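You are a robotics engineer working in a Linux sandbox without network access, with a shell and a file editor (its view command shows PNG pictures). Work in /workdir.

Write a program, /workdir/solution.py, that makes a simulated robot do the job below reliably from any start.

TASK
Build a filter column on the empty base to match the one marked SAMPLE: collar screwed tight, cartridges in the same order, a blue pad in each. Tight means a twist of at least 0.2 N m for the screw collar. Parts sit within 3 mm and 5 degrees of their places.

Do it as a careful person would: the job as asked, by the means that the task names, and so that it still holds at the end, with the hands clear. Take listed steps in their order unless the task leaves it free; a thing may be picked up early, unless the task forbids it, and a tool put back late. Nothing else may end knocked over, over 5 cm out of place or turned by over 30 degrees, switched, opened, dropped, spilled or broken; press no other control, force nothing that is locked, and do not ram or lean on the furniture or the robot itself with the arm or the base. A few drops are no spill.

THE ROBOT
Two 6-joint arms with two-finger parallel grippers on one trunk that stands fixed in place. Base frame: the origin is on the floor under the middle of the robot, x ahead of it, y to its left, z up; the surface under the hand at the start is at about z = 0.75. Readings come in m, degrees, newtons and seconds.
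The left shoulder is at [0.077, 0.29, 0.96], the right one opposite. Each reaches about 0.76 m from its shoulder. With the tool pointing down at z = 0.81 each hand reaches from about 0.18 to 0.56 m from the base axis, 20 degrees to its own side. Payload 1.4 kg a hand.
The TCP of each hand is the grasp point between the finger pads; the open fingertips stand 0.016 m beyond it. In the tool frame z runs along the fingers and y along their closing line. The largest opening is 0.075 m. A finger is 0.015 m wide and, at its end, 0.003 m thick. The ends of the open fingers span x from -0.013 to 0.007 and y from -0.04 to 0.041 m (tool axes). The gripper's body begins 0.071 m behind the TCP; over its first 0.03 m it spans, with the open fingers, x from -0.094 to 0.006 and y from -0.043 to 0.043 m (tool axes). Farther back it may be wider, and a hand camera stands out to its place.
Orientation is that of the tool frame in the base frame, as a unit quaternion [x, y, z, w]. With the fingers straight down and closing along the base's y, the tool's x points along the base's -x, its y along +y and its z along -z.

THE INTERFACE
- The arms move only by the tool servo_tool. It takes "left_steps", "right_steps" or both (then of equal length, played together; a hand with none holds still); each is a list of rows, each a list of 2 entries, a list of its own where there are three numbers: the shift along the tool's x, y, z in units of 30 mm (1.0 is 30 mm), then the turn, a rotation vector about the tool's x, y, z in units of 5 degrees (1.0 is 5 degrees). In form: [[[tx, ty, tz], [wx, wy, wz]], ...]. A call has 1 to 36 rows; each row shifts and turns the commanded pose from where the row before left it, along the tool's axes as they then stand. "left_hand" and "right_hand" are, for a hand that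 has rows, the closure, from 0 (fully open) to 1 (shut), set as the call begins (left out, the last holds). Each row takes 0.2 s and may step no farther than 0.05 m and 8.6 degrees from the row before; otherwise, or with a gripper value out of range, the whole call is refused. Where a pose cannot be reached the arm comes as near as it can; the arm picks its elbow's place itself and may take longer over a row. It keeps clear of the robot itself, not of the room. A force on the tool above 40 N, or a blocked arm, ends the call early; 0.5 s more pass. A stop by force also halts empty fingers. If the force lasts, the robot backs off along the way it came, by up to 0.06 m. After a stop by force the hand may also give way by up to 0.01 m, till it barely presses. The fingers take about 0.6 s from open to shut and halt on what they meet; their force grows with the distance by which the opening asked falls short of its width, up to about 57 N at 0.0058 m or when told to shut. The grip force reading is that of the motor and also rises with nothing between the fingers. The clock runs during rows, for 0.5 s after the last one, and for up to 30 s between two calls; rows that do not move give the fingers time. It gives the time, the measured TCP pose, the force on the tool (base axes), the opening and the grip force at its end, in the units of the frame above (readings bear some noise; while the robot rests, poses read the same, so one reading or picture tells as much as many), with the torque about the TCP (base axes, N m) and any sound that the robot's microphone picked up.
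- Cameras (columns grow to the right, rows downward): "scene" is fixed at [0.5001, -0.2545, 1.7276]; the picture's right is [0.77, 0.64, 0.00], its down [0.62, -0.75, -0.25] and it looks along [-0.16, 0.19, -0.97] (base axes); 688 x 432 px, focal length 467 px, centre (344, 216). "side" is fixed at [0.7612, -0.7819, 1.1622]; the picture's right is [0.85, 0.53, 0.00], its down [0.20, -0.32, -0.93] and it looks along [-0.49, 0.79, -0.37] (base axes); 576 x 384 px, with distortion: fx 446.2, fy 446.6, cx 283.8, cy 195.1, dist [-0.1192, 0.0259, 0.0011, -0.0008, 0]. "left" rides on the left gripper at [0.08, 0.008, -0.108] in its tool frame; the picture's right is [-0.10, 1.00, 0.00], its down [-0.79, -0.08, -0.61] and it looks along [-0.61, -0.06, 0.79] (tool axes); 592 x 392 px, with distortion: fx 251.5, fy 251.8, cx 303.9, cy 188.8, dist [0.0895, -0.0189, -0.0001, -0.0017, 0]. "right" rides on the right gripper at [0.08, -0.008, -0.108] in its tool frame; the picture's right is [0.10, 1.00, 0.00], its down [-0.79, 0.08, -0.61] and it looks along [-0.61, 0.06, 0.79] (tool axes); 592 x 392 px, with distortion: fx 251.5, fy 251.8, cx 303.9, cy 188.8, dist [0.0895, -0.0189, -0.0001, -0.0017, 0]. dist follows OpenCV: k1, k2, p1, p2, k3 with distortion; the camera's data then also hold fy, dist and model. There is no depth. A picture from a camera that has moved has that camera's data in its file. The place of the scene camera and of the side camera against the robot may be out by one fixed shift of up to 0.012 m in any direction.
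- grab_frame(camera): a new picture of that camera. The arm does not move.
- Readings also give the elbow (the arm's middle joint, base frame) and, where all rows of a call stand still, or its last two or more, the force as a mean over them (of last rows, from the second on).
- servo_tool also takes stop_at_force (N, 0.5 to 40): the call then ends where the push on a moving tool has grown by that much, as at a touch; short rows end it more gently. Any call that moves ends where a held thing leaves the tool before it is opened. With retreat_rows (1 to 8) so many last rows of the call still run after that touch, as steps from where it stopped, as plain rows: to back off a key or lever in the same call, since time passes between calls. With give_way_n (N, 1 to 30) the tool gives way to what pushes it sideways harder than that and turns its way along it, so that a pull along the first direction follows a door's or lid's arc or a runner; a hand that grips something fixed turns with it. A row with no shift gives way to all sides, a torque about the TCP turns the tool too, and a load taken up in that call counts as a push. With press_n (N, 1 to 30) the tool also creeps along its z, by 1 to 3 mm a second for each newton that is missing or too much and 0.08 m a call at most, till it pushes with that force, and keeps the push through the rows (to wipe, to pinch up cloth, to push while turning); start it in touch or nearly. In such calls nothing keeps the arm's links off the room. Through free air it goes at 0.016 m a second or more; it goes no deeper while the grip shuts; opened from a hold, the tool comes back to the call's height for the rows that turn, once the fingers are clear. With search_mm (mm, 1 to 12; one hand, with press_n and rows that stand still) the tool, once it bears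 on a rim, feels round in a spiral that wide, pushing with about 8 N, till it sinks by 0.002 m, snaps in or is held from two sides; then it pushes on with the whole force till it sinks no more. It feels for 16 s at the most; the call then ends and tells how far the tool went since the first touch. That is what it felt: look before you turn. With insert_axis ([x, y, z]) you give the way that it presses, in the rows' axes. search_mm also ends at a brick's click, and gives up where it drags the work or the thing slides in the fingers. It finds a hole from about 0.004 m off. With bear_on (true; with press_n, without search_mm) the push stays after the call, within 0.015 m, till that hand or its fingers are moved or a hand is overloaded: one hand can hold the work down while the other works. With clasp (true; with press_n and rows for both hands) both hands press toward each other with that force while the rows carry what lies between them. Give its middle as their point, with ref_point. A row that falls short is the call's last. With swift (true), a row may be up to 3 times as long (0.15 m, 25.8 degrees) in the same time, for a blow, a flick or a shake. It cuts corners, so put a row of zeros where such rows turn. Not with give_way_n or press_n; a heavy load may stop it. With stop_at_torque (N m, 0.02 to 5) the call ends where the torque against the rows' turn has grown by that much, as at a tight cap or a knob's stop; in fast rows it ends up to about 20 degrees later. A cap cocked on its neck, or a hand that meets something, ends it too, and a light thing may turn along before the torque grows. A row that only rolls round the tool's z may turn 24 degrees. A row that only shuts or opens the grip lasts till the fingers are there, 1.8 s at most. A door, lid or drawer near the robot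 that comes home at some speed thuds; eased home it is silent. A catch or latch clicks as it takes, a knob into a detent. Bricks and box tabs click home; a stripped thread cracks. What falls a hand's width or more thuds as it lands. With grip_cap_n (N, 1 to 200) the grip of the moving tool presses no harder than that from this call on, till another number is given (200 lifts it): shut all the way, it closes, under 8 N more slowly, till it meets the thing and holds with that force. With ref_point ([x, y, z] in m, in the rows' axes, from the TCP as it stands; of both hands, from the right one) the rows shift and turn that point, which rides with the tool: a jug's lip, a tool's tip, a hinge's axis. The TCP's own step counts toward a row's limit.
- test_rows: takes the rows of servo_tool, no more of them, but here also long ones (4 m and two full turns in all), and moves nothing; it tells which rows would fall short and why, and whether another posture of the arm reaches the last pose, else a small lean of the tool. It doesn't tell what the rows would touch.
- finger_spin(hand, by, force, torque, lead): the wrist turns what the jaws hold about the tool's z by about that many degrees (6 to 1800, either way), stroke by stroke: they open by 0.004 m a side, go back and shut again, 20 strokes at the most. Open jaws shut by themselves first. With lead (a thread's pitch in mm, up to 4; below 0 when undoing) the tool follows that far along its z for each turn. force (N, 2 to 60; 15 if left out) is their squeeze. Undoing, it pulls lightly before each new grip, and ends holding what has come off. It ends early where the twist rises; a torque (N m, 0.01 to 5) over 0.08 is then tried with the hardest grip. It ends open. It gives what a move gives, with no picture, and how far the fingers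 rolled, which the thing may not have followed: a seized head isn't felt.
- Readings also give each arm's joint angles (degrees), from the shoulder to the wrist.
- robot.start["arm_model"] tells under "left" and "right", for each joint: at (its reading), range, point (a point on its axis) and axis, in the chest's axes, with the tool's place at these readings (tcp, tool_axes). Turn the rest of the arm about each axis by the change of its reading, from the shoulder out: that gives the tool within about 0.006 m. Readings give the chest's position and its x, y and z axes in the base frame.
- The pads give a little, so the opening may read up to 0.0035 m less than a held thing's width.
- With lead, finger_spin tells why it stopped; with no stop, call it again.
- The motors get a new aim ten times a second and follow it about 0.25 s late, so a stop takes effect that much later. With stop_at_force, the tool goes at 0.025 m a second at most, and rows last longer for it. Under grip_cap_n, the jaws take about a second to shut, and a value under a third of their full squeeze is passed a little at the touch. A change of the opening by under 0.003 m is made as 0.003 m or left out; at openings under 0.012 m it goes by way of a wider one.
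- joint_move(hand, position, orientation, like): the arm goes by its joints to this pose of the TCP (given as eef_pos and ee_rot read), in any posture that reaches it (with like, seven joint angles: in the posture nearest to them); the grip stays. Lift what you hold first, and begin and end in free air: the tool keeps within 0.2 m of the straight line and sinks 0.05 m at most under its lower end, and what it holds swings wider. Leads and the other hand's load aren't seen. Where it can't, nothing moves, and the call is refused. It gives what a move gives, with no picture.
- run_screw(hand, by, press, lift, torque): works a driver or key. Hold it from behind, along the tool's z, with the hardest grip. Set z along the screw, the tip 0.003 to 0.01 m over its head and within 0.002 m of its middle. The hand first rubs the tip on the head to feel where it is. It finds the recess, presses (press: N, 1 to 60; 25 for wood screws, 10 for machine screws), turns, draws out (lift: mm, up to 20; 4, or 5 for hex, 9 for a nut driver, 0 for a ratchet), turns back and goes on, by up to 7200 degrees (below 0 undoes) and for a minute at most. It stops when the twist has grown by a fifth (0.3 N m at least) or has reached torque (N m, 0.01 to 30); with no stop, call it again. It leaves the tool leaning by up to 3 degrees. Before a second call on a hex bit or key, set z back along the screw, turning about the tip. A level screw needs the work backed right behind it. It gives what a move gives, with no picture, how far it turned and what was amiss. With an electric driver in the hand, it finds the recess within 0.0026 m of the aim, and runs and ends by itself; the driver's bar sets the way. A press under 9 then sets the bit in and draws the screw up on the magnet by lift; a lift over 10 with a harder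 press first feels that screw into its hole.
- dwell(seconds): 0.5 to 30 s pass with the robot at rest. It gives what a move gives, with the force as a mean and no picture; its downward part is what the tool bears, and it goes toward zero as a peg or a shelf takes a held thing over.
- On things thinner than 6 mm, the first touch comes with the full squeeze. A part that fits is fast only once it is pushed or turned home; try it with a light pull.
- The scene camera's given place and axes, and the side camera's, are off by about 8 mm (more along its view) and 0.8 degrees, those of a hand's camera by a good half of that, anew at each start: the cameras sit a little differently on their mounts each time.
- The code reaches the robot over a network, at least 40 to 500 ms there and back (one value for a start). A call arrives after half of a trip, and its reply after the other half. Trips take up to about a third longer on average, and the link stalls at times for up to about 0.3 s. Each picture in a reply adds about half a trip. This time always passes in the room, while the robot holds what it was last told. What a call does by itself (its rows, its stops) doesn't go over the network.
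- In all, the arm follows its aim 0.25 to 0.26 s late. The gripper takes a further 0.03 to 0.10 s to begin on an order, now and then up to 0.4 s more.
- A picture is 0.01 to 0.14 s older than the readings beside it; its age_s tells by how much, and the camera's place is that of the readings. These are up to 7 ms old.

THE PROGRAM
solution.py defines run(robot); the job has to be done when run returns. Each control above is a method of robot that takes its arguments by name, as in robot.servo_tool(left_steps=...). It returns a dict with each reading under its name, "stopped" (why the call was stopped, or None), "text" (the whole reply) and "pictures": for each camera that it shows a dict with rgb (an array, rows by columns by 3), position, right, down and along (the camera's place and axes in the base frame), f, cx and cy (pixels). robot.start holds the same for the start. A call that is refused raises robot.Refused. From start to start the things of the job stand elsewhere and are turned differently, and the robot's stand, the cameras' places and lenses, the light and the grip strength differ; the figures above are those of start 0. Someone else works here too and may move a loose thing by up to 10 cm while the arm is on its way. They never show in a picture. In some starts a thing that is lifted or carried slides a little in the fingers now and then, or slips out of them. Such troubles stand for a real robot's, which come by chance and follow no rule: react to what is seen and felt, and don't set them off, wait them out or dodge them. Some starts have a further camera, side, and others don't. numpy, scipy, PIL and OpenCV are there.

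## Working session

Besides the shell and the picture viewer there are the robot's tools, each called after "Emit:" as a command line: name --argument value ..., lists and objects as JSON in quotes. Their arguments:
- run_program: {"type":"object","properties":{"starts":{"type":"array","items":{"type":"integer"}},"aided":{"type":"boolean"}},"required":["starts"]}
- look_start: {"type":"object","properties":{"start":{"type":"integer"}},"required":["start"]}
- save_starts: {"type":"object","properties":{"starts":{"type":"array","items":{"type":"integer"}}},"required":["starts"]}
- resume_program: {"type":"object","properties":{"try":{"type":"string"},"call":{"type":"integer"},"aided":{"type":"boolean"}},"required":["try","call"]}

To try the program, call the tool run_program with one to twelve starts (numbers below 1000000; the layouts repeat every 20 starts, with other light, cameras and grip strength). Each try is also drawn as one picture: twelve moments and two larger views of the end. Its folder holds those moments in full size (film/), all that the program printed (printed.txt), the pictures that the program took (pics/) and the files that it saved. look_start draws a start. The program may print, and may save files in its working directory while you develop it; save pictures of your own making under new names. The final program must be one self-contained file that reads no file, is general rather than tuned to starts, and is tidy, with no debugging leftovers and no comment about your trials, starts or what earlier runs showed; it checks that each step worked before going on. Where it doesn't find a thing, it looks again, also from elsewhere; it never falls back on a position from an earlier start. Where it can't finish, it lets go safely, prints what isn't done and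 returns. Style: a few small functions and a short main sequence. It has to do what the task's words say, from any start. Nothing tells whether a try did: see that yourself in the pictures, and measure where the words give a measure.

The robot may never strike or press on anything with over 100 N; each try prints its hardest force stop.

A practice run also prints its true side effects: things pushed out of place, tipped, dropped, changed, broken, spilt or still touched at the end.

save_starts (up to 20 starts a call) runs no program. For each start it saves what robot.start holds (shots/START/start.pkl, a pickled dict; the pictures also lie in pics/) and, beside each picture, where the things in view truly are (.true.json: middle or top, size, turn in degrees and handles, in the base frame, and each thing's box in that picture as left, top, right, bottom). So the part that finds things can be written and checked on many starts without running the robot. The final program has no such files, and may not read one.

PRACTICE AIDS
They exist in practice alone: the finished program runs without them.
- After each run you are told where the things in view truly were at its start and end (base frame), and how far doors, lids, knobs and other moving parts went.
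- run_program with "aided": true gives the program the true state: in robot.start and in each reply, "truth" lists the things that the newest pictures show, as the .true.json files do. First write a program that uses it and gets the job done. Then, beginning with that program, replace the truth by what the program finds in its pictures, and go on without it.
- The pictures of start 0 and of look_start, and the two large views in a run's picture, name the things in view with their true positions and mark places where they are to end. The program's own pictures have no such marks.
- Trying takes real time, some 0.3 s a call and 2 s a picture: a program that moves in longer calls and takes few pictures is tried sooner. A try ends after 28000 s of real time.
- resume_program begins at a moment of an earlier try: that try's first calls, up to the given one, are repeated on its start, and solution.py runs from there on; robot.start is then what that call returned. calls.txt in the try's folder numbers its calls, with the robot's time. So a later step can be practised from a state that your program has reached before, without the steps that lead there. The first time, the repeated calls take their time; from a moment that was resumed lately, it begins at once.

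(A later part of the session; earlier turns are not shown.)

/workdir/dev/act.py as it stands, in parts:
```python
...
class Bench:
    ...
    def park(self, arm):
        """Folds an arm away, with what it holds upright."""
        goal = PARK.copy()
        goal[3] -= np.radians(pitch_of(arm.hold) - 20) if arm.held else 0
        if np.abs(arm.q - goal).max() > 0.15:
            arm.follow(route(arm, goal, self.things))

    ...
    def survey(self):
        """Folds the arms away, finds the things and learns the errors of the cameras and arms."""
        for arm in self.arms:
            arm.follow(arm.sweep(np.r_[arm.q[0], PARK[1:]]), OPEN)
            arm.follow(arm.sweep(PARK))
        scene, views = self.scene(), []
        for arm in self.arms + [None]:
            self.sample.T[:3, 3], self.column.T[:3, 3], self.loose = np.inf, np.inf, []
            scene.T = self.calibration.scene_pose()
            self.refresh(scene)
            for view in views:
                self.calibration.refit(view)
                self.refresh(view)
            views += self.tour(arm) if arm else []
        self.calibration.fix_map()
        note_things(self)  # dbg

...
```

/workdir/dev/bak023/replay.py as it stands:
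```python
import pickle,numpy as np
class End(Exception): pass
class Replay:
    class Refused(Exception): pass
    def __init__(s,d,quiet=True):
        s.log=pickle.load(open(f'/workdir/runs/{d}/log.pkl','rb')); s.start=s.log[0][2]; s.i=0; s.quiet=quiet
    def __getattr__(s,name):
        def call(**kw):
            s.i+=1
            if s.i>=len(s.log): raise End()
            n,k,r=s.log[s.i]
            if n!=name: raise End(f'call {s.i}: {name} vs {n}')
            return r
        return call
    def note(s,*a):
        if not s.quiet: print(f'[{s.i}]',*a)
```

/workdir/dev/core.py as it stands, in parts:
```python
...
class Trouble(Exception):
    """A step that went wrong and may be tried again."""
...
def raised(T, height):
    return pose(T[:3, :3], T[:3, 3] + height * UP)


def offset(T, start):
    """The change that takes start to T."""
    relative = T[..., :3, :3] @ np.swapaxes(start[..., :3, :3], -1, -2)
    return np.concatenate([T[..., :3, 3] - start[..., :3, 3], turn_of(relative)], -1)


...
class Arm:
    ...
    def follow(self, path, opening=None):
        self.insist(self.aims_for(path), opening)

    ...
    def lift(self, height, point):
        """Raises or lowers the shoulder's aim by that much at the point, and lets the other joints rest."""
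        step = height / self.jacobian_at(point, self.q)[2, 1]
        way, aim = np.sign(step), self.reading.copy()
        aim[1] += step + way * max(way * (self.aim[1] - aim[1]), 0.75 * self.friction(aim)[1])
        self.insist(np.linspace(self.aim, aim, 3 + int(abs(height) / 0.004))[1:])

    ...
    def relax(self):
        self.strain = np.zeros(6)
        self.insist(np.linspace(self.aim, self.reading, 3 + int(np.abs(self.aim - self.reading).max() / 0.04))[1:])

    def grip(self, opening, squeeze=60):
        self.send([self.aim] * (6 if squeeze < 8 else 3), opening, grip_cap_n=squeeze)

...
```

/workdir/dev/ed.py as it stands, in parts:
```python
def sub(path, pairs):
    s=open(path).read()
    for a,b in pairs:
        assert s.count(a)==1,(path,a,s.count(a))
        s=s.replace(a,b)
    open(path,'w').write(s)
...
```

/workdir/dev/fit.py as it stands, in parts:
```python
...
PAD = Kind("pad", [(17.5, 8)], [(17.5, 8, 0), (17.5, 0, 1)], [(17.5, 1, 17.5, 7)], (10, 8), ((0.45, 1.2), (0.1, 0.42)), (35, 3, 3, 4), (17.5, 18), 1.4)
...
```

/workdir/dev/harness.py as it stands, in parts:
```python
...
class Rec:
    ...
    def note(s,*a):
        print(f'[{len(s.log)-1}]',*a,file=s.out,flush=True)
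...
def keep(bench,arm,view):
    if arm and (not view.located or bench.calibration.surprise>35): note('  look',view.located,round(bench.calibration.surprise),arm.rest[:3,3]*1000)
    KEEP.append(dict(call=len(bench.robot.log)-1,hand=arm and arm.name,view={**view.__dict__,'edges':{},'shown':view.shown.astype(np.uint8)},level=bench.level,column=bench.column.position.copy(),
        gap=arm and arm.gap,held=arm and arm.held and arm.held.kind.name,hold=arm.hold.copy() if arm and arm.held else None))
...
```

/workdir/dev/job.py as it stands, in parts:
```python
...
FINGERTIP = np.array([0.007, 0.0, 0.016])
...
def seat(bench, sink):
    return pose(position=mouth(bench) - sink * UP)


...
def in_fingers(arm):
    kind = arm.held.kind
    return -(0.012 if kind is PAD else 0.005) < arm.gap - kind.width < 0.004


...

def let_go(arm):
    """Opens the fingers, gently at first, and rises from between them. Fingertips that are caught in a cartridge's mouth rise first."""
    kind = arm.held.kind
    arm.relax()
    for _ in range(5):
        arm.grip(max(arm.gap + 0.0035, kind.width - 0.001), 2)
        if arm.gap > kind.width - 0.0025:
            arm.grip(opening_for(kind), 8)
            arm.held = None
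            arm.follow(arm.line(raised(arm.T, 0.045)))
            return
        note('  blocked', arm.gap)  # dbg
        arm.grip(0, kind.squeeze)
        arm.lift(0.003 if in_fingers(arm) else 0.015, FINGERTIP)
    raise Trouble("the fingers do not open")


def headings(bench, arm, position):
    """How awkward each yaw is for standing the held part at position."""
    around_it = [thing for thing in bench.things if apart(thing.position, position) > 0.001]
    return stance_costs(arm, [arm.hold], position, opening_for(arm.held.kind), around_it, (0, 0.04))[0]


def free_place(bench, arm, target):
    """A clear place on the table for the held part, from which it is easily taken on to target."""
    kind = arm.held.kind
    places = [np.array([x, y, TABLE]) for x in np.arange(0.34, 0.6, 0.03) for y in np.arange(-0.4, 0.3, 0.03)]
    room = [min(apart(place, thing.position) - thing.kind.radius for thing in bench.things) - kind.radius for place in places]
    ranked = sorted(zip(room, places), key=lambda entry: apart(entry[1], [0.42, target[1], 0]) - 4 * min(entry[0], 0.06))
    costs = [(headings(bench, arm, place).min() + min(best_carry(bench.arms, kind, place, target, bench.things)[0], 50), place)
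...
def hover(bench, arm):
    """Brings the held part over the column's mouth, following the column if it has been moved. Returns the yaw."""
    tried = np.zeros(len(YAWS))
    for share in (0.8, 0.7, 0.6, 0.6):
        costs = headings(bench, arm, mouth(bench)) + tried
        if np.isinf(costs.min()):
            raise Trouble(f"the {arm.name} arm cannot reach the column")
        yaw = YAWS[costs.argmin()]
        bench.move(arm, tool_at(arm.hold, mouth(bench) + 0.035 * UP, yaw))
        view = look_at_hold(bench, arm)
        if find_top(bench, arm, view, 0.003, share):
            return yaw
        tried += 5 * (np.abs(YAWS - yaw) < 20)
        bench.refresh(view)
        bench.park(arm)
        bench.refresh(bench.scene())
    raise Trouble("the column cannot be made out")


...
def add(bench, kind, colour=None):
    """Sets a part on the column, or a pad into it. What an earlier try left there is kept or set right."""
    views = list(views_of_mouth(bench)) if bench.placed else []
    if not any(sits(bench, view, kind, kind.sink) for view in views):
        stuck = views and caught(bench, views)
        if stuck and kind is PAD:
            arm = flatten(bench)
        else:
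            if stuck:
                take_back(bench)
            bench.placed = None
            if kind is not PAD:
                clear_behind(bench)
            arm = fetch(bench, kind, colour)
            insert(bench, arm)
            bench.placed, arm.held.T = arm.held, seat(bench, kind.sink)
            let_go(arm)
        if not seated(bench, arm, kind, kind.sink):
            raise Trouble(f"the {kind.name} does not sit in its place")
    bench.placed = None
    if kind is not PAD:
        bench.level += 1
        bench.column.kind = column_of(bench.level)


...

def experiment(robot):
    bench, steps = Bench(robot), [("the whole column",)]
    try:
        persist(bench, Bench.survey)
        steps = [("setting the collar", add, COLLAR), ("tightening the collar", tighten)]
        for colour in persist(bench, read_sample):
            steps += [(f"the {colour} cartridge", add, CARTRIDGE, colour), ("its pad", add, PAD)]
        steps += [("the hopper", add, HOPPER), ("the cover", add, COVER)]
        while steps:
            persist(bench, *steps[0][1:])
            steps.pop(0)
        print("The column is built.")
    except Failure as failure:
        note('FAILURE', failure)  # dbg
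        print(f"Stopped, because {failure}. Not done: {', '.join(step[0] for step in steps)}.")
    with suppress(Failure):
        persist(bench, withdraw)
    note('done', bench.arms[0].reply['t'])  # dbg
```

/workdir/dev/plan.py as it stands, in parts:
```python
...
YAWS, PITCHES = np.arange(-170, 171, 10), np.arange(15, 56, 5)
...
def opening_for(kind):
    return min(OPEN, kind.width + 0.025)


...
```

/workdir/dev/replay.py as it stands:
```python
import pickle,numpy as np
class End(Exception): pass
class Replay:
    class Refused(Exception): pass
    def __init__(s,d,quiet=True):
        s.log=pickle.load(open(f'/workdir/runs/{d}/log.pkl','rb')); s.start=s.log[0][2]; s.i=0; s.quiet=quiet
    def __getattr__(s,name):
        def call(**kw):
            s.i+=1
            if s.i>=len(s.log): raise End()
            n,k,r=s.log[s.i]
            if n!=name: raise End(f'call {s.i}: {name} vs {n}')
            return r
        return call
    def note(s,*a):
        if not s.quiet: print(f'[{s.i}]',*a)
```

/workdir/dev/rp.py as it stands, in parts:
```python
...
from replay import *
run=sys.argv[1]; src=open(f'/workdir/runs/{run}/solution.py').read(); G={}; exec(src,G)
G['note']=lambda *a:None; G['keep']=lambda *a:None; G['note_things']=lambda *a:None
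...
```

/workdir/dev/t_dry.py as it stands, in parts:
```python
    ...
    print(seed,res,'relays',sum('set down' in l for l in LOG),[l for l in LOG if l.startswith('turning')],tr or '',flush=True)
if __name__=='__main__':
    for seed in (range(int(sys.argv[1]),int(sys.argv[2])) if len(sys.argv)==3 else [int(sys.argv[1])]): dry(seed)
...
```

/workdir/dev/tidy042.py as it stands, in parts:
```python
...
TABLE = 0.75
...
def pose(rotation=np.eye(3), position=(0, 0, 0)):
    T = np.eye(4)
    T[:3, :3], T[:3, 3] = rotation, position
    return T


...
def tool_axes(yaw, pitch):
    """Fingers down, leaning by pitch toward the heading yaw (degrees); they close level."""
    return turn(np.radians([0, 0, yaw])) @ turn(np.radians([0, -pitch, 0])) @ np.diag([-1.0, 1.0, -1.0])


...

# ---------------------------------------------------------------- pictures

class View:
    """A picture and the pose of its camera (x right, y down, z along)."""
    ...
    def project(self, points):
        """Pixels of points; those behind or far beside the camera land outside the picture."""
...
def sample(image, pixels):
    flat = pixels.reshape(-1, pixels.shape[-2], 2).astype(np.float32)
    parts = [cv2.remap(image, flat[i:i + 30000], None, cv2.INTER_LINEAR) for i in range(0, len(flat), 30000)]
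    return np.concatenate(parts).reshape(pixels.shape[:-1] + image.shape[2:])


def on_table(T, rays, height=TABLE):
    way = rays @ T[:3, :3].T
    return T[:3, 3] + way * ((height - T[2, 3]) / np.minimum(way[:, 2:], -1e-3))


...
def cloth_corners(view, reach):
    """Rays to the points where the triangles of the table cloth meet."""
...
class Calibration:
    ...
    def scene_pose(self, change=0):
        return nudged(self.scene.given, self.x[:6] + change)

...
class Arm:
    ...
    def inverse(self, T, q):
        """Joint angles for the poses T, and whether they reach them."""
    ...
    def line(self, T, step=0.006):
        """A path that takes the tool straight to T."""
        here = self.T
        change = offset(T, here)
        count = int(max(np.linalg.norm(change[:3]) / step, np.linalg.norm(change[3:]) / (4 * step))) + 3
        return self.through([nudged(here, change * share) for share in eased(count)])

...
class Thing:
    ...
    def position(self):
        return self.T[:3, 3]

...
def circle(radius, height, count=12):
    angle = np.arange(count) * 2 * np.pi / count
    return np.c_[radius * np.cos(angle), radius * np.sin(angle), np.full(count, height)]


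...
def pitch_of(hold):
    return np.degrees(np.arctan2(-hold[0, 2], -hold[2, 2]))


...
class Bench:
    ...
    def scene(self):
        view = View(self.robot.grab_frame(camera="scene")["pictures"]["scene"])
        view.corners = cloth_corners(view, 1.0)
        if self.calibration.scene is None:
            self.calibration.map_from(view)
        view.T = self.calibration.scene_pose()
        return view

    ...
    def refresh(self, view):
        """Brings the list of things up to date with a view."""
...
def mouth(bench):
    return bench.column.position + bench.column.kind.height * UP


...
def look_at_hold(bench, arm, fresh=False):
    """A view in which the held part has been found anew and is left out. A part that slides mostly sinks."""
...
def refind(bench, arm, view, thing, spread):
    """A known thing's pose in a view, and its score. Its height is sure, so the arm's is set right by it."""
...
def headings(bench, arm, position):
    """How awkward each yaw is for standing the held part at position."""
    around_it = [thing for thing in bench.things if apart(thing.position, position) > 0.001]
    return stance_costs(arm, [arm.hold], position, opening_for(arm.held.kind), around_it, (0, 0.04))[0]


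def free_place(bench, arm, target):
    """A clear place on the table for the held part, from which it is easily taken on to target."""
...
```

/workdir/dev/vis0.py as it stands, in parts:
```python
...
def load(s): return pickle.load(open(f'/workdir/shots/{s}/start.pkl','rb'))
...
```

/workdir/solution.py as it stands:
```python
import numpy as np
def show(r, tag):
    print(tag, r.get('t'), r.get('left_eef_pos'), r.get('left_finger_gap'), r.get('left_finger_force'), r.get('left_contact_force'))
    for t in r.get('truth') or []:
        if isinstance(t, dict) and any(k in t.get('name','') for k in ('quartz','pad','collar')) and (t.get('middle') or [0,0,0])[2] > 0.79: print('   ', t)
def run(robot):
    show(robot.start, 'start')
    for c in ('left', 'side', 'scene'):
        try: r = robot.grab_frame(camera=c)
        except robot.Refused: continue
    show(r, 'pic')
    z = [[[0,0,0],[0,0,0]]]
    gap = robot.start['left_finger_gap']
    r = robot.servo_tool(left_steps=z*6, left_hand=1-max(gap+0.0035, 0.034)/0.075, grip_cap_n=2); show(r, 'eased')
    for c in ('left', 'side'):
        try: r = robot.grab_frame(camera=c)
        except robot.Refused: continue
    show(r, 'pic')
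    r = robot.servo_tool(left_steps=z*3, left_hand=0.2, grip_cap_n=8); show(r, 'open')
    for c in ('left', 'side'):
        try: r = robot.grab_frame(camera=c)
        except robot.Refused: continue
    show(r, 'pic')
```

```bash
cd /workdir/dev; sed -n 377,400p ../runs/045_start295/notes.txt | cut -c1-160; cat > t_295.py <<'E'
import sys,pickle,json,cv2,numpy as np
from replay import *
run='045_start295'; src=open(f'/workdir/runs/{run}/solution.py').read(); G={}; exec(src,G)
G['note']=lambda *a:None; G['keep']=lambda *a:None; G['note_things']=lambda *a:None; G['print']=lambda *a:None
hover=G['hover']
def pic(run,name):
    d=json.load(open(f'/workdir/runs/{run}/pics/{name}.json')); d['rgb']=cv2.imread(f'/workdir/runs/{run}/pics/{name}.png')[...,::-1]; return d
def hook(bench,arm):
    if bench.level==5 and arm.held.kind.name=='pad':
        r=bench.robot; bench.robot=None
        for a in bench.arms: a.robot=None
        import __main__
        st=dict(x=bench.calibration.x)
        test(bench,arm); raise End()
    return hover(bench,arm)
G['hover']=hook
def test(bench,arm):
    globals().update({k:v for k,v in G.items() if k not in ('note','print','run','hover','__name__')})
    print('column',bench.column.position,'pitch',pitch_of(arm.hold),'costs',np.sort(headings(bench,arm,mouth(bench)))[:8])
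    hold=arm.hold.copy()
    for d in (-6,-4,-2,2,4,6,8):
        arm.hold=pose(tool_axes(0,pitch_of(hold)+d).T,hold[:3,3]); print(d,np.sort(headings(bench,arm,mouth(bench)))[:4])
    arm.hold=hold
    class R:
        def grab_frame(s,camera): return {'pictures':{camera:s.p}}
    R=R(); bench.robot=arm.robot=R
    R.p=pic('044_start295','582_right'); v=View(R.p); arm.reading=arm.aim=arm.inverse(v.given@np.linalg.inv(arm.mount),arm.reading)[0]
    view=look_at_hold(bench,arm); print('located',view.located,pitch_of(arm.hold),arm.hold[:3,3])
    top=bench.top(); T,s=refind(bench,arm,view,top,0.003); print('top',s,(T[:3,3]-top.position)*1000)
    bench.refresh(view); print([(t.kind.name,t.position.round(3)) for t in bench.things])
    R.p=pic('044_start295','584_scene'); bench.refresh(bench.scene()); print([(t.kind.name,t.position.round(3)) for t in bench.things])
    print(np.sort(headings(bench,arm,mouth(bench)))[:8])
    c=on_table(bench.calibration.scene_pose(),bench.calibration.rays); print('corner min x',np.sort(c[:,0])[:30].round(3))
    print('free',free_place(bench,arm,mouth(bench)))
try: G['experiment'](Replay(run))
except End as e: print(repr(e))
E
time python t_295.py
```

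```text
[507] fetch pad None [ 0.67 -0.03  0.75] right cost 3.7 yaw 10 pitch 50.0 False 769.7
[510]  confirm pad None True [2.05] [ 0.52 -0.35  0.  ]
[512]    refind True -0.4
[512]  over 1.92 [2.24 0.28 0.  ] [-1.48 -1.   -3.88]
[515]    d 15.8 0.6 0.0 1.33 2
[516]    d 15.5 0.7 0.0 1.74 2
[517]    d 12.1 1.2 0.0 1.8 2
[518]    d 8.0 1.1 0.0 1.81 2
[519]    d 5.3 0.8 0.0 1.79 2
[520]    d 2.9 0.6 -0.4 1.83 2
[521]    d 0.3 0.9 -0.5 1.76 2
[521]  at [ 0.9  -0.41  0.3 ] [0.16 0.15 0.08]
[524]   hold pad 30.2 [ 7.16 -0.65 17.62] 2.35 2.44 [-0.44  0.03 -0.12] 0.6 [-0.35]
[526]   look False 7 [0. 0. 0.]
[526]   hold pad 30.2 [ 7.54 -0.62 17.36] 2.03 2.03 [-0.    0.   -0.09] -0.0 
[526]    refind False 1.5
[526]   top cartridge 1.23 [-1.19  0.83  0.  ]
[527]   line [-1.96 -0.12 -5.66]
[528]   hold pad 30.2 [ 7.6  -0.62 17.41] 2.08 2.08 [ 0.    0.   -0.38] 0.0 
[528]    refind True 1.6
[528]   top cartridge 1.31 [-0.59 -0.28  0.  ]
[528]   lean [-0.51  0.26 -0.  ]
[535]    d 9.0 0.4 0.0 -1.08 7
[537]    d 6.6 0.6 0.0 0.97 8
column [ 0.64 -0.17  0.75] pitch 50.31853912417469 costs [0.   0.05 0.37 0.43 3.24 3.41  inf  inf]
-6 [10.98   inf   inf   inf]
-4 [4.62 4.91 7.52 7.55]
-2 [0.67 0.71 2.25 3.22]
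2 [0.   0.02 0.05 0.17]
4 [0.   0.02 0.05 0.17]
6 [0.   0.02 0.06 0.11]
8 [0.   0.02 0.06 0.12]
located True 50.31853912417469 [ 0.01 -0.    0.02]
top 0.49629287980500353 [-3.06 -2.24  0.  ]
[('column', array([0.51, 0.09, 0.75])), ('column', array([ 0.64, -0.17,  0.75])), ('hopper', array([ 0.49, -0.13,  0.75])), ('cover', array([ 0.4 , -0.31,  0.75])), ('cartridge', array([0.43, 0.28, 0.75]))]
[('column', array([0.51, 0.09, 0.75])), ('column', array([ 0.64, -0.17,  0.75])), ('hopper', array([ 0.49, -0.13,  0.75])), ('cover', array([ 0.4 , -0.31,  0.75])), ('cartridge', array([0.43, 0.28, 0.75]))]
[inf inf inf inf inf inf inf inf]
corner min x [0.37 0.37 0.38 0.38 0.38 0.38 0.38 0.38 0.39 0.39 0.39 0.39 0.39 0.39 0.39 0.39 0.39 0.39 0.39 0.39 0.39 0.4  0.4  0.4  0.4  0.4  0.4  0.4  0.4  0.4 ]
free [ 0.37 -0.1   0.75]
End()
real	1m44.491s
user	1m43.985s
sys	0m1.571s
```

```bash
cd /workdir/dev; python - <<'E'
s=open('t_295.py').read()
s=s.replace("    print('column',bench","    import copyreg; pickle.dump(dict(cal={k:v for k,v in bench.calibration.__dict__.items() if k!='scene'},scene=bench.calibration.scene.given,arm={k:v for k,v in arm.__dict__.items() if k not in ('robot','calibration','held')}),open('/tmp/s295.pkl','wb'))\n    print('column',bench")
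s=s.replace("    top=bench.top();","    print('surprise',bench.calibration.surprise,'ncorners',len(view.corners),'rest',offset(view.T,np.linalg.inv(arm.rest)@view.T)*np.r_[[1000]*3,[57.3]*3]); return\n    top=bench.top();")
open('t_295.py','w').write(s)
E
python t_295.py | tail -3; grep -h '  look True' ../runs/0[34]*/notes.txt | awk '$4>60' | wc -l;  grep '  look True' ../runs/0[34]*/notes.txt | awk '$4>60' | cut -c9-100 | tail -50; grep -n 'surprise' core.py
```

```text
located True 50.31853912417469 [ 0.01 -0.    0.02]
surprise 5503.745730063183 ncorners 49 rest [-58.85   0.35   4.05  -0.02   0.2    0.08]
End()
2
039_start252/notes.txt:[612]   look True 4668 [-60.05  -0.2    1.82]
039_start252/notes.txt:[665]   look True 4688 [-57.14   0.09  -0.44]
229:        self.surprise = 0  # dbg
240:        self.surprise = error @ weight @ error  # dbg
```

```bash
cd /workdir/dev; grep '  look True' ../runs/*/notes.txt | awk '$4>60' | cut -c9-100 | awk -F'/' '{c[$1]++; if (c[$1]<=2) print}' | tail -40; echo; grep -c '  look False' ../runs/04[01]*/notes.txt | tr '\n' ' ' | sed 's/..\/runs\///g; s/\/notes.txt//g'; cat ov.py | head -40; sed -n 218,252p core.py
```

```text
017_start0/notes.txt:[44]   look True 340 [42.96 19.87 -8.38]
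022_start40/notes.txt:[83]   look True 87 [-5.42 -1.1  -1.53]
039_start252/notes.txt:[612]   look True 4668 [-60.05  -0.2    1.82]
039_start252/notes.txt:[665]   look True 4688 [-57.14   0.09  -0.44]

040_start248:0 040_start257:1 040_start260:0 040_start261:0 040_start262:0 040_start263:0 040_start264:0 040_start265:0 040_start266:0 040_start267:0 040_start268:0 040_start269:0 041_start270:0 041_start271:0 041_start272:0 041_start273:0 041_start274:0 041_start275:1 041_start276:0 041_start277:6 041_start278:0 041_start279:0 """ov.py RUN calls [zoom] [x0,x1,y0,y1]: held part (red) and column top (green) drawn over views"""
from kv import *
import sys
KS={k.name:k for k in LOOSE}
def draw(v,items,box,z,label=''):
    x0,x1,y0,y1=box; t=cv2.resize(v.rgb[y0:y1,x0:x1],None,fx=z,fy=z,interpolation=cv2.INTER_CUBIC)
    for kind,T,col in items:
        p=v.project(apply(T,outline(kind,apply(np.linalg.inv(T),v.T[:3,3]))[0]))
        for u in ((p-[x0,y0]+.5)*z-.5)[::2]: cv2.circle(t,tuple(int(round(a)) for a in u),1,col,-1)
    cv2.putText(t,label,(3,14),0,.5,(255,0,0),2); return t
def sheet(tiles,path='/tmp/a.png'):
    n=min(len(tiles),max(1,int(1500//tiles[0].shape[1])))
    while len(tiles)%n: tiles.append(tiles[0]*0)
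    cv2.imwrite(path,np.vstack([np.hstack(tiles[i:i+n]) for i in range(0,len(tiles),n)])[...,::-1])
if __name__=='__main__':
    K={k['call']:k for k in views(sys.argv[1])}; z=float(sys.argv[3]) if len(sys.argv)>3 else 3; tiles=[]
    box=list(map(int,sys.argv[4].split(','))) if len(sys.argv)>4 else (240,370,30,230)
    for c in map(int,sys.argv[2].split(',')):
        k=K[min(K,key=lambda x:abs(x-c))]; v=k['v']; items=[]
        if k['held']: items.append((KS[k['held']],v.tool@k['hold'],(255,0,0)))
        if k['level']: kind,h=STACK[k['level']-1]; items.append((kind,pose(position=k['column']+h/1000*UP),(0,255,0)))
        tiles.append(draw(v,items,box,z,str(k['call'])))
    sheet(tiles)

    def __init__(self):
        arm = np.r_[np.radians([0.6, 0.8, 0.8, 2.5, 2.5, 2.5]),            # joint zeros
                    [0.002] * 3, np.radians([1.0, 1.0, 0.3]),               # the arm's foot
                    np.radians([0.0, 0.1, 0.1, 0.5, 0.5, 0.5]) + 1e-6,      # sag for each N m
                    np.radians([0.15] * 6),                                 # play
                    [0.004] * 3, np.radians([0.5] * 3)]                     # camera mount
        self.x = np.zeros(66)
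        self.spread = np.diag(np.r_[[0.012] * 3, np.radians([1.0] * 3), arm, arm] ** 2)
        self.slot = {"right": slice(6, 36), "left": slice(36, 66)}
        self.scene = self.rays = None
        self.surprise = 0  # dbg

    def map_from(self, scene):
        self.scene, self.rays = scene, scene.corners

    def scene_pose(self, change=0):
        return nudged(self.scene.given, self.x[:6] + change)

    def absorb(self, design, error, gate=np.inf):
        """The update for whitened errors that change with x by design, unless they are beyond belief."""
        weight = np.linalg.inv(design @ self.spread @ design.T + np.eye(len(error)))
        self.surprise = error @ weight @ error  # dbg
        if error @ weight @ error > gate:
            return False
        gain = self.spread @ design.T @ weight
        self.x -= gain @ error
        self.spread = self.spread - gain @ design @ self.spread
        self.spread = (self.spread + self.spread.T) / 2
        return True

    def fix_map(self):
        self.absorb(np.eye(6, 66) * 1e5, np.zeros(6))

    def refit(self, view):
```

```bash
cd /workdir/dev; cat > /tmp/c.py <<'E'
import pickle,numpy as np,glob
K=pickle.load(open('/workdir/runs/039_start252/keep.pkl','rb'))
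print([(k['call'],len(k['view']['corners'])) for k in K if k['call'] in (612,665)])
for r in ['039_start252','041_start277','045_start295','045_start297','041_start270']:
    K=pickle.load(open(f'/workdir/runs/{r}/keep.pkl','rb'))
    n=[len(k['view']['corners']) for k in K if k['hand']]
    print(r,n[:14],np.percentile(n,[0,10,25,50,75,90]))
E
python /tmp/c.py; sed -n 255,292p core.py; cat ed.py
```

```text
[(612, 35), (665, 34)]
039_start252 [280, 132, 192, 143, 134, 150, 141, 136, 171, 156, 130, 65, 78, 83] [ 13.   40.8  72.   98.  130.5 157.2]
041_start277 [263, 132, 206, 147, 170, 168, 135, 108, 157, 164, 148, 145, 120, 107] [ 20.   44.6  68.5  99.  134.  169. ]
045_start295 [218, 168, 221, 164, 219, 158, 103, 84, 100, 90, 97, 138, 66, 55] [ 13.   37.3  54.   83.  101.5 145. ]
045_start297 [261, 139, 194, 140, 167, 164, 126, 112, 153, 172, 148, 146, 123, 141] [ 22.   45.2  70.   96.  124.  148.4]
041_start270 [278, 157, 203, 184, 183, 191, 142, 145, 167, 159, 144, 72, 71, 129] [ 40.    78.3   98.5  142.   163.25 189.8 ]
        view.T = match[0] if match else view.T

    def locate(self, arm, view):
        """Sets the true pose of a hand camera's view and learns from it. False if the cloth did not tell."""
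        view.T, by_arm = arm.camera_pose(view)
        design = np.zeros((12, 66))
        design[:6, self.slot[arm.name]], design[6:, :6] = by_arm, np.eye(6)
        slack = np.diag(self.SLACK ** 2)
        rays = view.corners = cloth_corners(view, min(0.7, 4 * (view.T[2, 3] - TABLE)))
        corners = on_table(self.scene_pose(), self.rays)
        spread = design[:6] @ self.spread @ design[:6].T + 4 * slack + self.spread[:6, :6]
        if len(rays) < 10:
            return False
        match = match_corners(view.T, spread, rays, corners) or match_corners(view.T, spread + self.DOUBT, rays, corners)
        if match is None:
            return False
        T, i, j = match
        error, slope = corner_errors(T, rays[i], corners[j])
        moves = np.stack([on_table(self.scene_pose(1e-4 * e), self.rays[j]) - corners[j] for e in np.eye(6)], -1) / 1e-4
        error, slope = softened(error, np.concatenate([slope, -slope[..., :3] @ moves], 2))
        basis, slope = np.linalg.qr(slope)
        error = basis.T @ error - slope[:, :6] @ offset(T, view.T)
        whiten = np.linalg.inv(np.linalg.cholesky(np.eye(12) + slope[:, :6] @ slack @ slope[:, :6].T))
        before = self.x.copy()
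        if not self.absorb(whiten @ slope @ design, whiten @ error, gate=60):
            view.T = T
            return True
        change = design @ (self.x - before)
        rest = -slack @ slope[:, :6].T @ whiten.T @ whiten @ (error + slope @ change)
        view.T = nudged(view.T, change[:6] + rest)
        return True


# ---------------------------------------------------------------- arms

class Arm:
    """One arm. Joint vectors q are true angles; `aim` and `reading` are angles as the motors count them."""

def sub(path, pairs):
    s=open(path).read()
    for a,b in pairs:
        assert s.count(a)==1,(path,a,s.count(a))
        s=s.replace(a,b)
    open(path,'w').write(s)
def between(path,a,b,new):
    s=open(path).read(); i=s.index(a); j=s.index(b,i) if b else len(s); open(path,'w').write(s[:i]+new+s[j:])
```

```bash
cd /workdir/dev; cat > t_edge.py <<'E'
import sys,pickle,glob,json,numpy as np
G={}; exec(open('tidy042.py').read(),G); globals().update({k:v for k,v in G.items() if k!='__name__'})
tiles=[]
runs={}
for f in sorted(glob.glob('/workdir/runs/04[24]_start*')): runs[int(f.split('start')[-1])%20]=f
for L,f in sorted(runs.items()):
    p=sorted(glob.glob(f+'/pics/*_scene.png'))[1]; d=json.load(open(p[:-3]+'json')); d['rgb']=cv2.imread(p)[...,::-1]
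    v=View(d); c=on_table(v.T,cloth_corners(v,1.0))[:,:2]; n=cKDTree(c).query_ball_point(c,0.045,return_length=True)
    h=cv2.convexHull(c[n>3].astype(np.float32))
    print(L,len(c),(n>3).sum(),c.min(0).round(2),c.max(0).round(2),c[n>3].min(0).round(3),c[n>3].max(0).round(2))
    x,y=np.meshgrid(np.arange(0.25,0.8,0.002),np.arange(0.55,-0.6,-0.002),indexing='ij'); im=sample(v.rgb,v.project(np.stack([x,y,x*0+TABLE],-1))).copy()
    px=lambda p:(int((0.55-p[1])/0.002),int((p[0]-0.25)/0.002))
    for a,b in zip(h[:,0],np.roll(h[:,0],1,0)): cv2.line(im,px(a),px(b),(255,0,0),1)
    for p in [np.array([x,y]) for x in np.arange(0.34, 0.6, 0.03) for y in np.arange(-0.4, 0.3, 0.03)]:
        cv2.circle(im,px(p),2,(0,255,0) if cv2.pointPolygonTest(h,tuple(p),True)>0.025 else (255,0,255),-1)
    cv2.putText(im,str(L),(5,20),0,.7,(255,255,0),2); tiles.append(im)
cv2.imwrite('/tmp/a.png',cv2.resize(np.vstack([np.hstack(tiles[i:i+4]) for i in range(0,20,4)])[...,::-1],None,fx=.85,fy=.85,interpolation=cv2.INTER_AREA))
E
python t_edge.py
```

```text
0 329 314 [ 0.27 -0.63] [0.79 0.37] [ 0.271 -0.627] [0.73 0.37]
1 431 400 [ 0.27 -0.56] [1.07 0.42] [ 0.272 -0.547] [1.05 0.41]
2 324 318 [ 0.27 -0.82] [0.73 0.32] [ 0.266 -0.801] [0.7  0.32]
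3 412 382 [ 0.31 -0.78] [1.09 0.32] [ 0.315 -0.76 ] [1.09 0.32]
4 465 442 [ 0.32 -0.81] [1.07 0.44] [ 0.321 -0.781] [1.07 0.44]
5 458 425 [ 0.33 -0.63] [1.08 0.36] [ 0.335 -0.619] [1.08 0.36]
6 435 417 [ 0.33 -0.72] [0.89 0.42] [ 0.332 -0.723] [0.89 0.42]
7 388 370 [ 0.34 -0.81] [0.85 0.28] [ 0.336 -0.809] [0.84 0.28]
8 358 338 [ 0.32 -0.86] [1.01 0.31] [ 0.317 -0.862] [1.01 0.31]
9 494 464 [ 0.27 -0.89] [1.06 0.33] [ 0.271 -0.888] [1.03 0.33]
10 304 281 [ 0.34 -0.47] [1.04 0.41] [ 0.341 -0.438] [0.92 0.4 ]
11 330 306 [ 0.33 -0.65] [1.06 0.31] [ 0.327 -0.622] [1.06 0.3 ]
12 569 537 [ 0.32 -0.89] [1.01 0.42] [ 0.321 -0.886] [1.01 0.42]
13 411 382 [ 0.33 -0.68] [1.09 0.3 ] [ 0.332 -0.68 ] [1.09 0.29]
14 372 356 [ 0.32 -0.45] [1.08 0.44] [ 0.316 -0.446] [1.06 0.43]
15 346 332 [ 0.38 -0.8 ] [0.9  0.25] [ 0.384 -0.784] [0.84 0.25]
16 397 365 [ 0.33 -0.71] [1.09 0.27] [ 0.327 -0.694] [1.09 0.26]
17 370 353 [ 0.37 -0.72] [1.08 0.31] [ 0.37  -0.623] [1.08 0.31]
18 480 455 [ 0.31 -0.79] [1.09 0.32] [ 0.316 -0.786] [1.09 0.32]
19 501 465 [ 0.25 -0.88] [1.08 0.31] [ 0.249 -0.878] [1.08 0.31]
```

View /tmp/a.png

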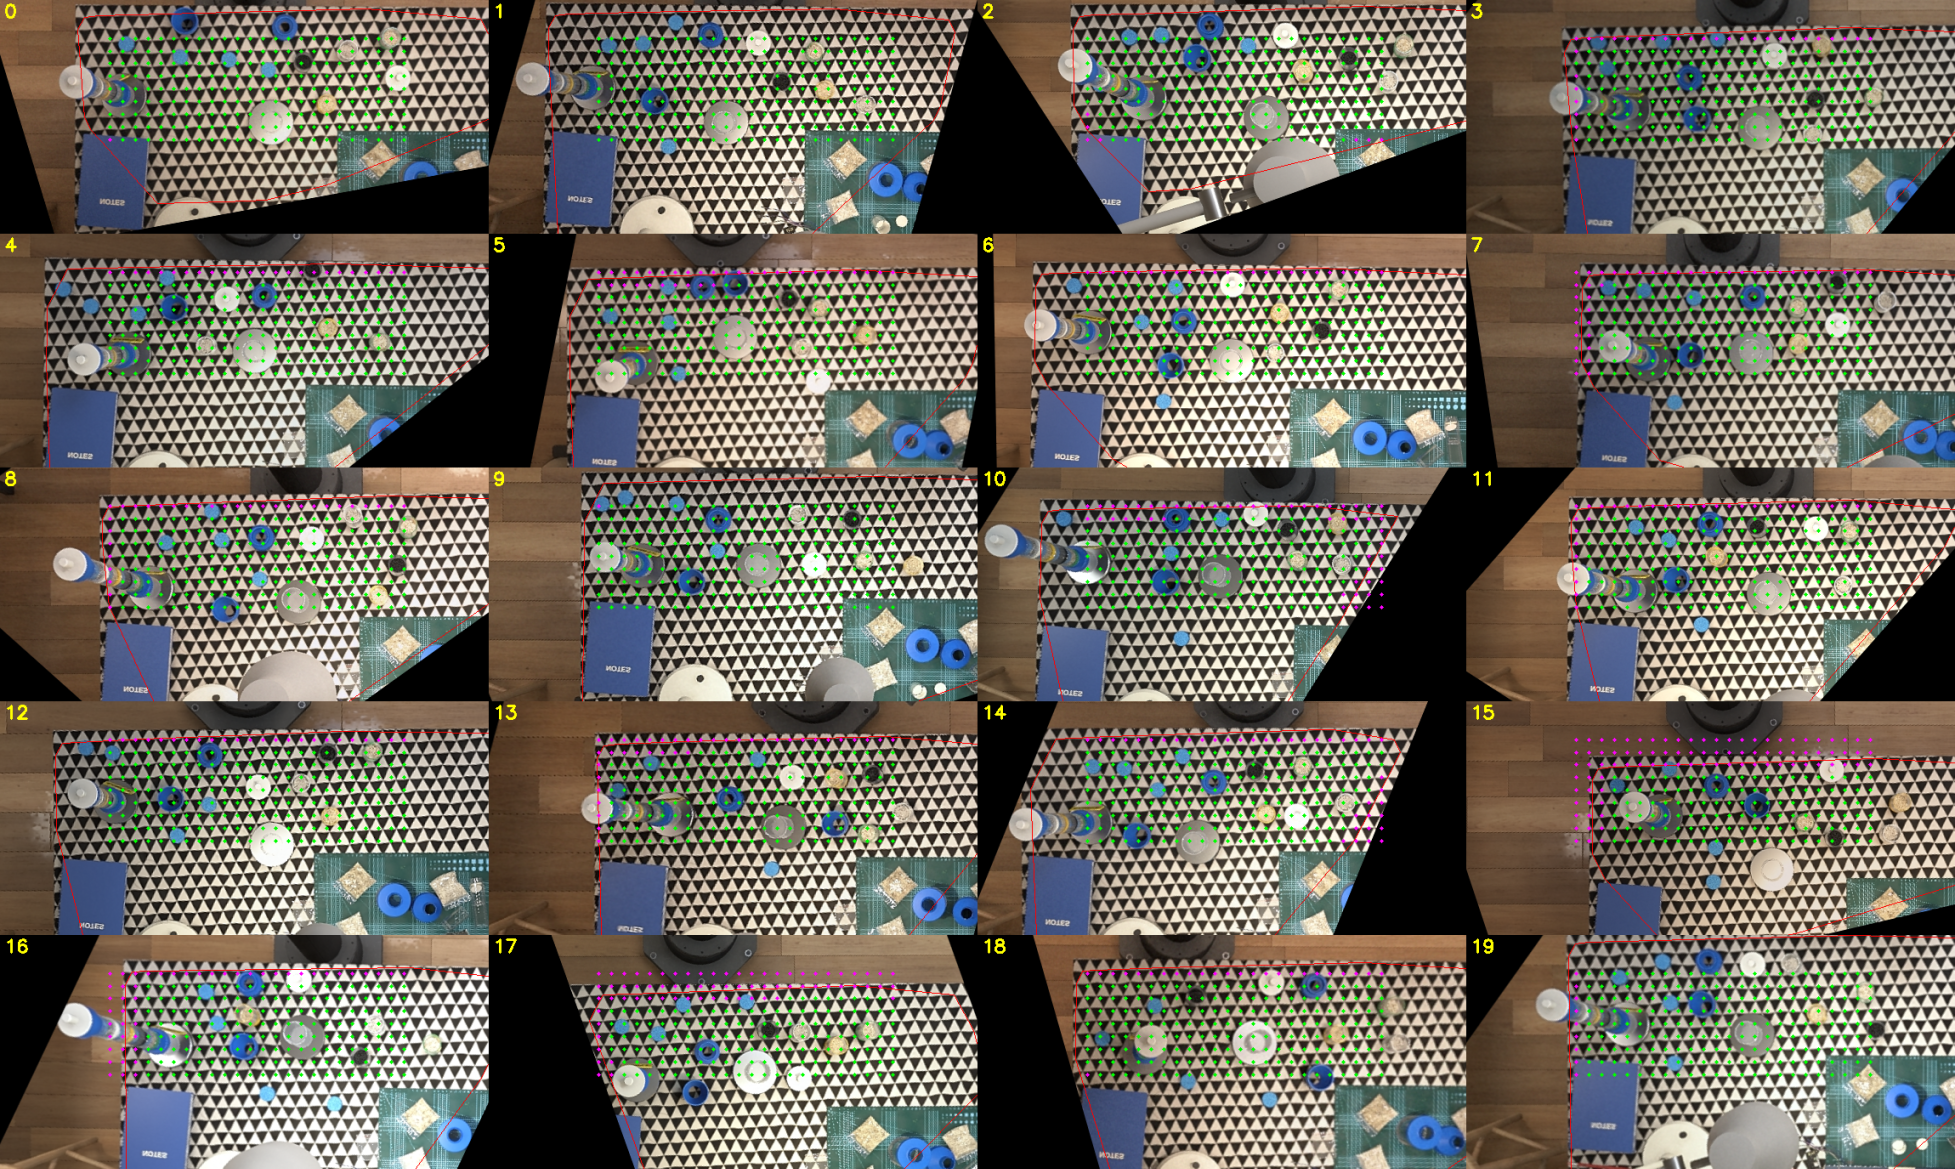

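```bash
cd /workdir/dev; python - <<'E'
from ed import sub
sub('core.py',[
("""        if not self.absorb(whiten @ slope @ design, whiten @ error, gate=60):
            view.T = T
            return True
""","""        if not self.absorb(whiten @ slope @ design, whiten @ error, gate=60):
            view.T = T if len(i) >= 60 else view.T
            return len(i) >= 60
"""),
('''        """Sets the true pose of a hand camera's view and learns from it. False if the cloth did not tell."""
''','''        """Sets the true pose of a hand camera's view and learns from it. False if the cloth did not tell.

        A pose that the arm's readings contradict is believed only on the word of many corners.
        """
'''),
("""    def absorb(self,""",'''    def border(self):
        """The outline of the cloth, and so of the table."""
        corners = on_table(self.scene_pose(), self.rays)[:, :2]
        return cv2.convexHull(corners[cKDTree(corners).query_ball_point(corners, 0.045, return_length=True) > 3].astype(np.float32))

    def absorb(self,'''),
])
sub('plan.py',[("kind.width + 0.025)","kind.width + (0.016 if kind is PAD else 0.025))")])
sub('job.py',[
("""    kind = arm.held.kind
    places = [np.array([x, y, TABLE]) for x in np.arange(0.34, 0.6, 0.03) for y in np.arange(-0.4, 0.3, 0.03)]
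""","""    kind, border = arm.held.kind, bench.calibration.border()
    places = [np.array([x, y, TABLE]) for x in border[..., 0].min() + np.arange(0.04, 0.25, 0.03)
              for y in np.arange(-0.4, 0.3, 0.03) if cv2.pointPolygonTest(border, (x, y), True) > 0.03]
"""),
('''def let_go(arm):
    """Opens the fingers, gently at first, and rises from between them. Fingertips that are caught in a cartridge's mouth rise first."""
    kind = arm.held.kind
    arm.relax()
    for _ in range(5):
        arm.grip(max(arm.gap + 0.0035, kind.width - 0.001), 2)
        if arm.gap > kind.width - 0.0025:
            arm.grip(opening_for(kind), 8)
            arm.held = None
            arm.follow(arm.line(raised(arm.T, 0.045)))
            return
        note('  blocked', arm.gap)  # dbg
        arm.grip(0, kind.squeeze)
        arm.lift(0.003 if in_fingers(arm) else 0.015, FINGERTIP)
    raise Trouble("the fingers do not open")
''','''def let_go(arm):
    """Opens the fingers, gently at first, and rises from between them."""
    kind = arm.held.kind
    arm.relax()
    arm.grip(max(arm.gap + 0.0035, kind.width - 0.001), 2)
    arm.grip(opening_for(kind), 8)
    arm.held = None
    arm.follow(arm.line(raised(arm.T, 0.045)))


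def let_fall(arm):
    """Lets a pad slide into the cartridge. The fingertips may reach into its mouth and drag it over, so they shut before they rise."""
    arm.relax()
    for _ in range(4):
        arm.grip(PAD.width + 0.001, 2)
        wedged = arm.gap < PAD.width - 0.0005
        note('  eased %.1f' % (arm.gap * 1000))  # dbg
        arm.grip(0.02, PAD.squeeze)
        note('  shut %.1f' % (arm.gap * 1000))  # dbg
        if not in_fingers(arm):
            arm.held = None
            arm.follow(arm.line(raised(arm.T, 0.045)))
            arm.grip(opening_for(PAD))
            return
        if not wedged:
            break
        arm.lift(0.003, FINGERTIP)
    let_go(arm)
'''),
("""            bench.placed, arm.held.T = arm.held, seat(bench, kind.sink)
            let_go(arm)
""","""            bench.placed, arm.held.T = arm.held, seat(bench, kind.sink)
            (let_fall if kind is PAD else let_go)(arm)
"""),
("""        tried += 5 * (np.abs(YAWS - yaw) < 20)
        bench.refresh(view)
        bench.park(arm)
        bench.refresh(bench.scene())
""","""        bench.refresh(view)
        if tried.any():
            bench.park(arm)
            bench.refresh(bench.scene())
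        tried += 5 * (np.abs(YAWS - yaw) < 20)
"""),
])
E
./mk.sh core.py fit.py find.py plan.py act.py harness.py job.py; grep -n 'let_go\|opening_for' *.py | grep -v '^tidy\|^final' | cut -c1-140; (for s in 49 79 98; do python t_dry.py $s $((s+1)) & done; wait) 2>&1 | tail; cat inject.py | head -60
```

```text
inject.py:10:        arm.grip(opening_for(thing.kind)); raise Trouble('INJECTED drop '+thing.kind.name)
job.py:95:    bench.move(arm, over, opening_for(kind))
job.py:115:def let_go(arm):
job.py:120:    arm.grip(opening_for(kind), 8)
job.py:137:            arm.grip(opening_for(PAD))
job.py:142:    let_go(arm)
job.py:148:    return stance_costs(arm, [arm.hold], position, opening_for(arm.held.kind), around_it, (0, 0.04))[0]
job.py:179:    let_go(arm)
job.py:401:            (let_fall if kind is PAD else let_go)(arm)
plan.py:122:def opening_for(kind):
plan.py:148:        taking = stance_costs(arm, holds, source, opening_for(kind), others, (0, 0.05))
plan.py:149:        setting = stance_costs(arm, holds, target, opening_for(kind), around_target, (0, 0.04))
 relays 0 ['turning 100'] 
79 CRASH dir/dev/job.py", line 169, in set_down
    thing, place = arm.held, free_place(bench, arm, mouth(bench))
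                             ~~~~~~~~~~^^^^^^^^^^^^^^^^^^^^^^^^^^
  File "/workdir/dev/job.py", line 153, in free_place
    kind, border = arm.held.kind, bench.calibration.border()
                                  ^^^^^^^^^^^^^^^^^
AttributeError: 'Bench' object has no attribute 'calibration'
 relays 0 ['turning 100'] 
49 FAIL step 10: no pad was found within reach; base [ 0.547 -0.092] sample [0.57  0.154] left [('pad', [0.669, 0.107]), ('hopper', [0.556, 0.029]), ('cover', [0.431, -0.142])] relays 0 ['turning 100'] 

CAP=3000
_insert,_take,COUNT=insert,take,{}
DROPS=set()
BAD={('cartridge',2):(5,3),('pad',1):(7,2),('pad',3):(-7,2),('hopper',1):(0,4),('cover',1):(-4,2)}
def take(bench,arm,thing,hold,yaw):
    _take(bench,arm,thing,hold,yaw)
    n=COUNT['t',thing.kind.name]=COUNT.get(('t',thing.kind.name),0)+1
    if (thing.kind.name,n) in DROPS:
        arm.grip(opening_for(thing.kind)); raise Trouble('INJECTED drop '+thing.kind.name)
def insert(bench,arm):
    kind=arm.held.kind; n=COUNT['i',kind.name]=COUNT.get(('i',kind.name),0)+1
    if (kind.name,n) not in BAD: return _insert(bench,arm)
    yaw=hover(bench,arm); note('INJECTED bad',kind.name)
    arm.follow(arm.line(tool_at(arm.hold,mouth(bench)+0.014*UP,yaw),0.005)); find_top(bench,arm,look_at_hold(bench,arm),0.001,0.6)
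    goal=tool_at(arm.hold,mouth(bench)+turn(np.radians([0,0,yaw]))@np.r_[BAD[kind.name,n],0]/1000,yaw)
    arm.descend(goal,arm.hold[:3,3],-0.008 if kind is PAD else -0.0005)
    note('  released at',(apply(arm.T,arm.hold[:3,3])-mouth(bench))*1000)
```

```bash
cd /workdir/dev; grep -n 'Bench\|bench\b' t_dry.py | head -12 | cut -c1-200; python - <<'E'
s=open('t_dry.py').read()
print(s[:2600])
E
```

```text
38:Bench.look=lambda s,a:type('V',(),dict(located=True))(); Bench.refresh=lambda s,v:None; Bench.scene=lambda s:None
39:def confirm_(bench,arm,thing,yaw):
40:    bench.move(arm,vantage(arm,thing.position+thing.kind.height*UP,bench.things,yaw+(-30,30,0,-60)[thing.doubts%4],20),OPEN); arm.want=thing.kind.width; return True
42:def tighten_(bench):
43:    arm,hold,yaws=best_turning(bench); LOG.append(f'turning {np.ptp(yaws)}'); p=bench.top().position
44:    bench.move(arm,tool_at(hold,p+0.04*UP,yaws[0]),OPEN); arm.follow(arm.through([tool_at(hold,p,y) for y in yaws])); arm.follow(arm.line(raised(arm.T,0.045)))
46:    LOG.clear(); things=layout(seed); b=Bench.__new__(Bench); b.arms=world(seed%20)[0]
"""Kinematic dry run of the whole sequence on random layouts (perception stubbed by the truth)."""
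from t_plan import *
import core,fit,find,plan,act,job,traceback
from job import *
np.set_printoptions(precision=3,suppress=True,linewidth=200)
LOG=[]
for m in (core,fit,find,plan,act,job): m.note=lambda *a:LOG.append(' '.join(map(str,a)))
job.print=lambda *a:None
W=[world(s)[1] for s in range(20)]
COL=dict(quartz='green',carbon='black',porcelain='yellow',granite='white')
def base_of(w): return [t for t in w if t.colour=='column'][0]
def layout(seed):
    r=np.random.default_rng(seed); J=lambda s:np.r_[r.uniform(-s,s,2),0]
    w=W[r.integers(20)]; b=base_of(w).position+J(0.03); b[0]=np.clip(b[0],0.47,0.65)
    w2=W[r.integers(20)]; s=[t for t in w2 if t.kind is SAMPLE][0].position-base_of(w2).position+b+J(0.02); s[0]=np.clip(s[0],0.45,0.62); s[1]=min(s[1],0.33)
    things=[Thing(column_of(0),b),Thing(SAMPLE,s)]
    ok=lambda t,p,gap:all(apart(p,o.position)>t.kind.radius+o.kind.radius+gap for o in things if o is not t)
    for proto in [t for t in W[0] if t.kind in LOOSE]:
        while True:
            w=W[r.integers(20)]; c=[t for t in w if t.colour==proto.colour and t.kind is proto.kind]
            if not c: continue
            p=c[r.integers(len(c))].position-base_of(w).position+b+J(0.03)
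            if 0.31<p[0]<0.67 and -0.47<p[1]<0.38 and ok(proto,p,0.02) and apart(p,b)>0.1 and apart(p,s)>0.095: break
        t=Thing(proto.kind,p); t.colour=COL.get(proto.colour); things.append(t)
    if r.random()<0.6:
        t=things[r.integers(2,len(things))]
        for _ in range(50):
            a=r.uniform(0,6.3); p=t.position+r.uniform(0.04,0.1)*np.array([np.cos(a),np.sin(a),0])
            if 0.31<p[0]<0.67 and ok(t,p,0.015): t.T[:3,3]=p; break
    return things
def send(self,aims,opening=None,**o):
    self.aim=self.reading=np.asarray(aims)[-1]
    if opening is not None: self.gap=opening if opening>0 else self.want
Arm.send=send; Arm.sync=lambda s:None; Arm.aims_for=lambda s,path,share=0.9:np.asarray(path)
def descend(self,T,point,depth=0.0,slack=0,touch=0):
    self.follow(self.through([raised(T,-depth)])); return -depth
Arm.descend=descend
Bench.look=lambda s,a:type('V',(),dict(located=True))(); Bench.refresh=lambda s,v:None; Bench.scene=lambda s:None
def confirm_(bench,arm,thing,yaw):
    bench.move(arm,vantage(arm,thing.position+thing.kind.height*UP,bench.things,yaw+(-30,30,0,-60)[thing.doubts%4],20),OPEN); arm.want=thing.kind.width; return True
job.confirm=confirm_; job.look_at_hold=lambda *a,**k:None; job.refind=lambda b,a,v,t,s:(t.T.copy(),9); job
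```

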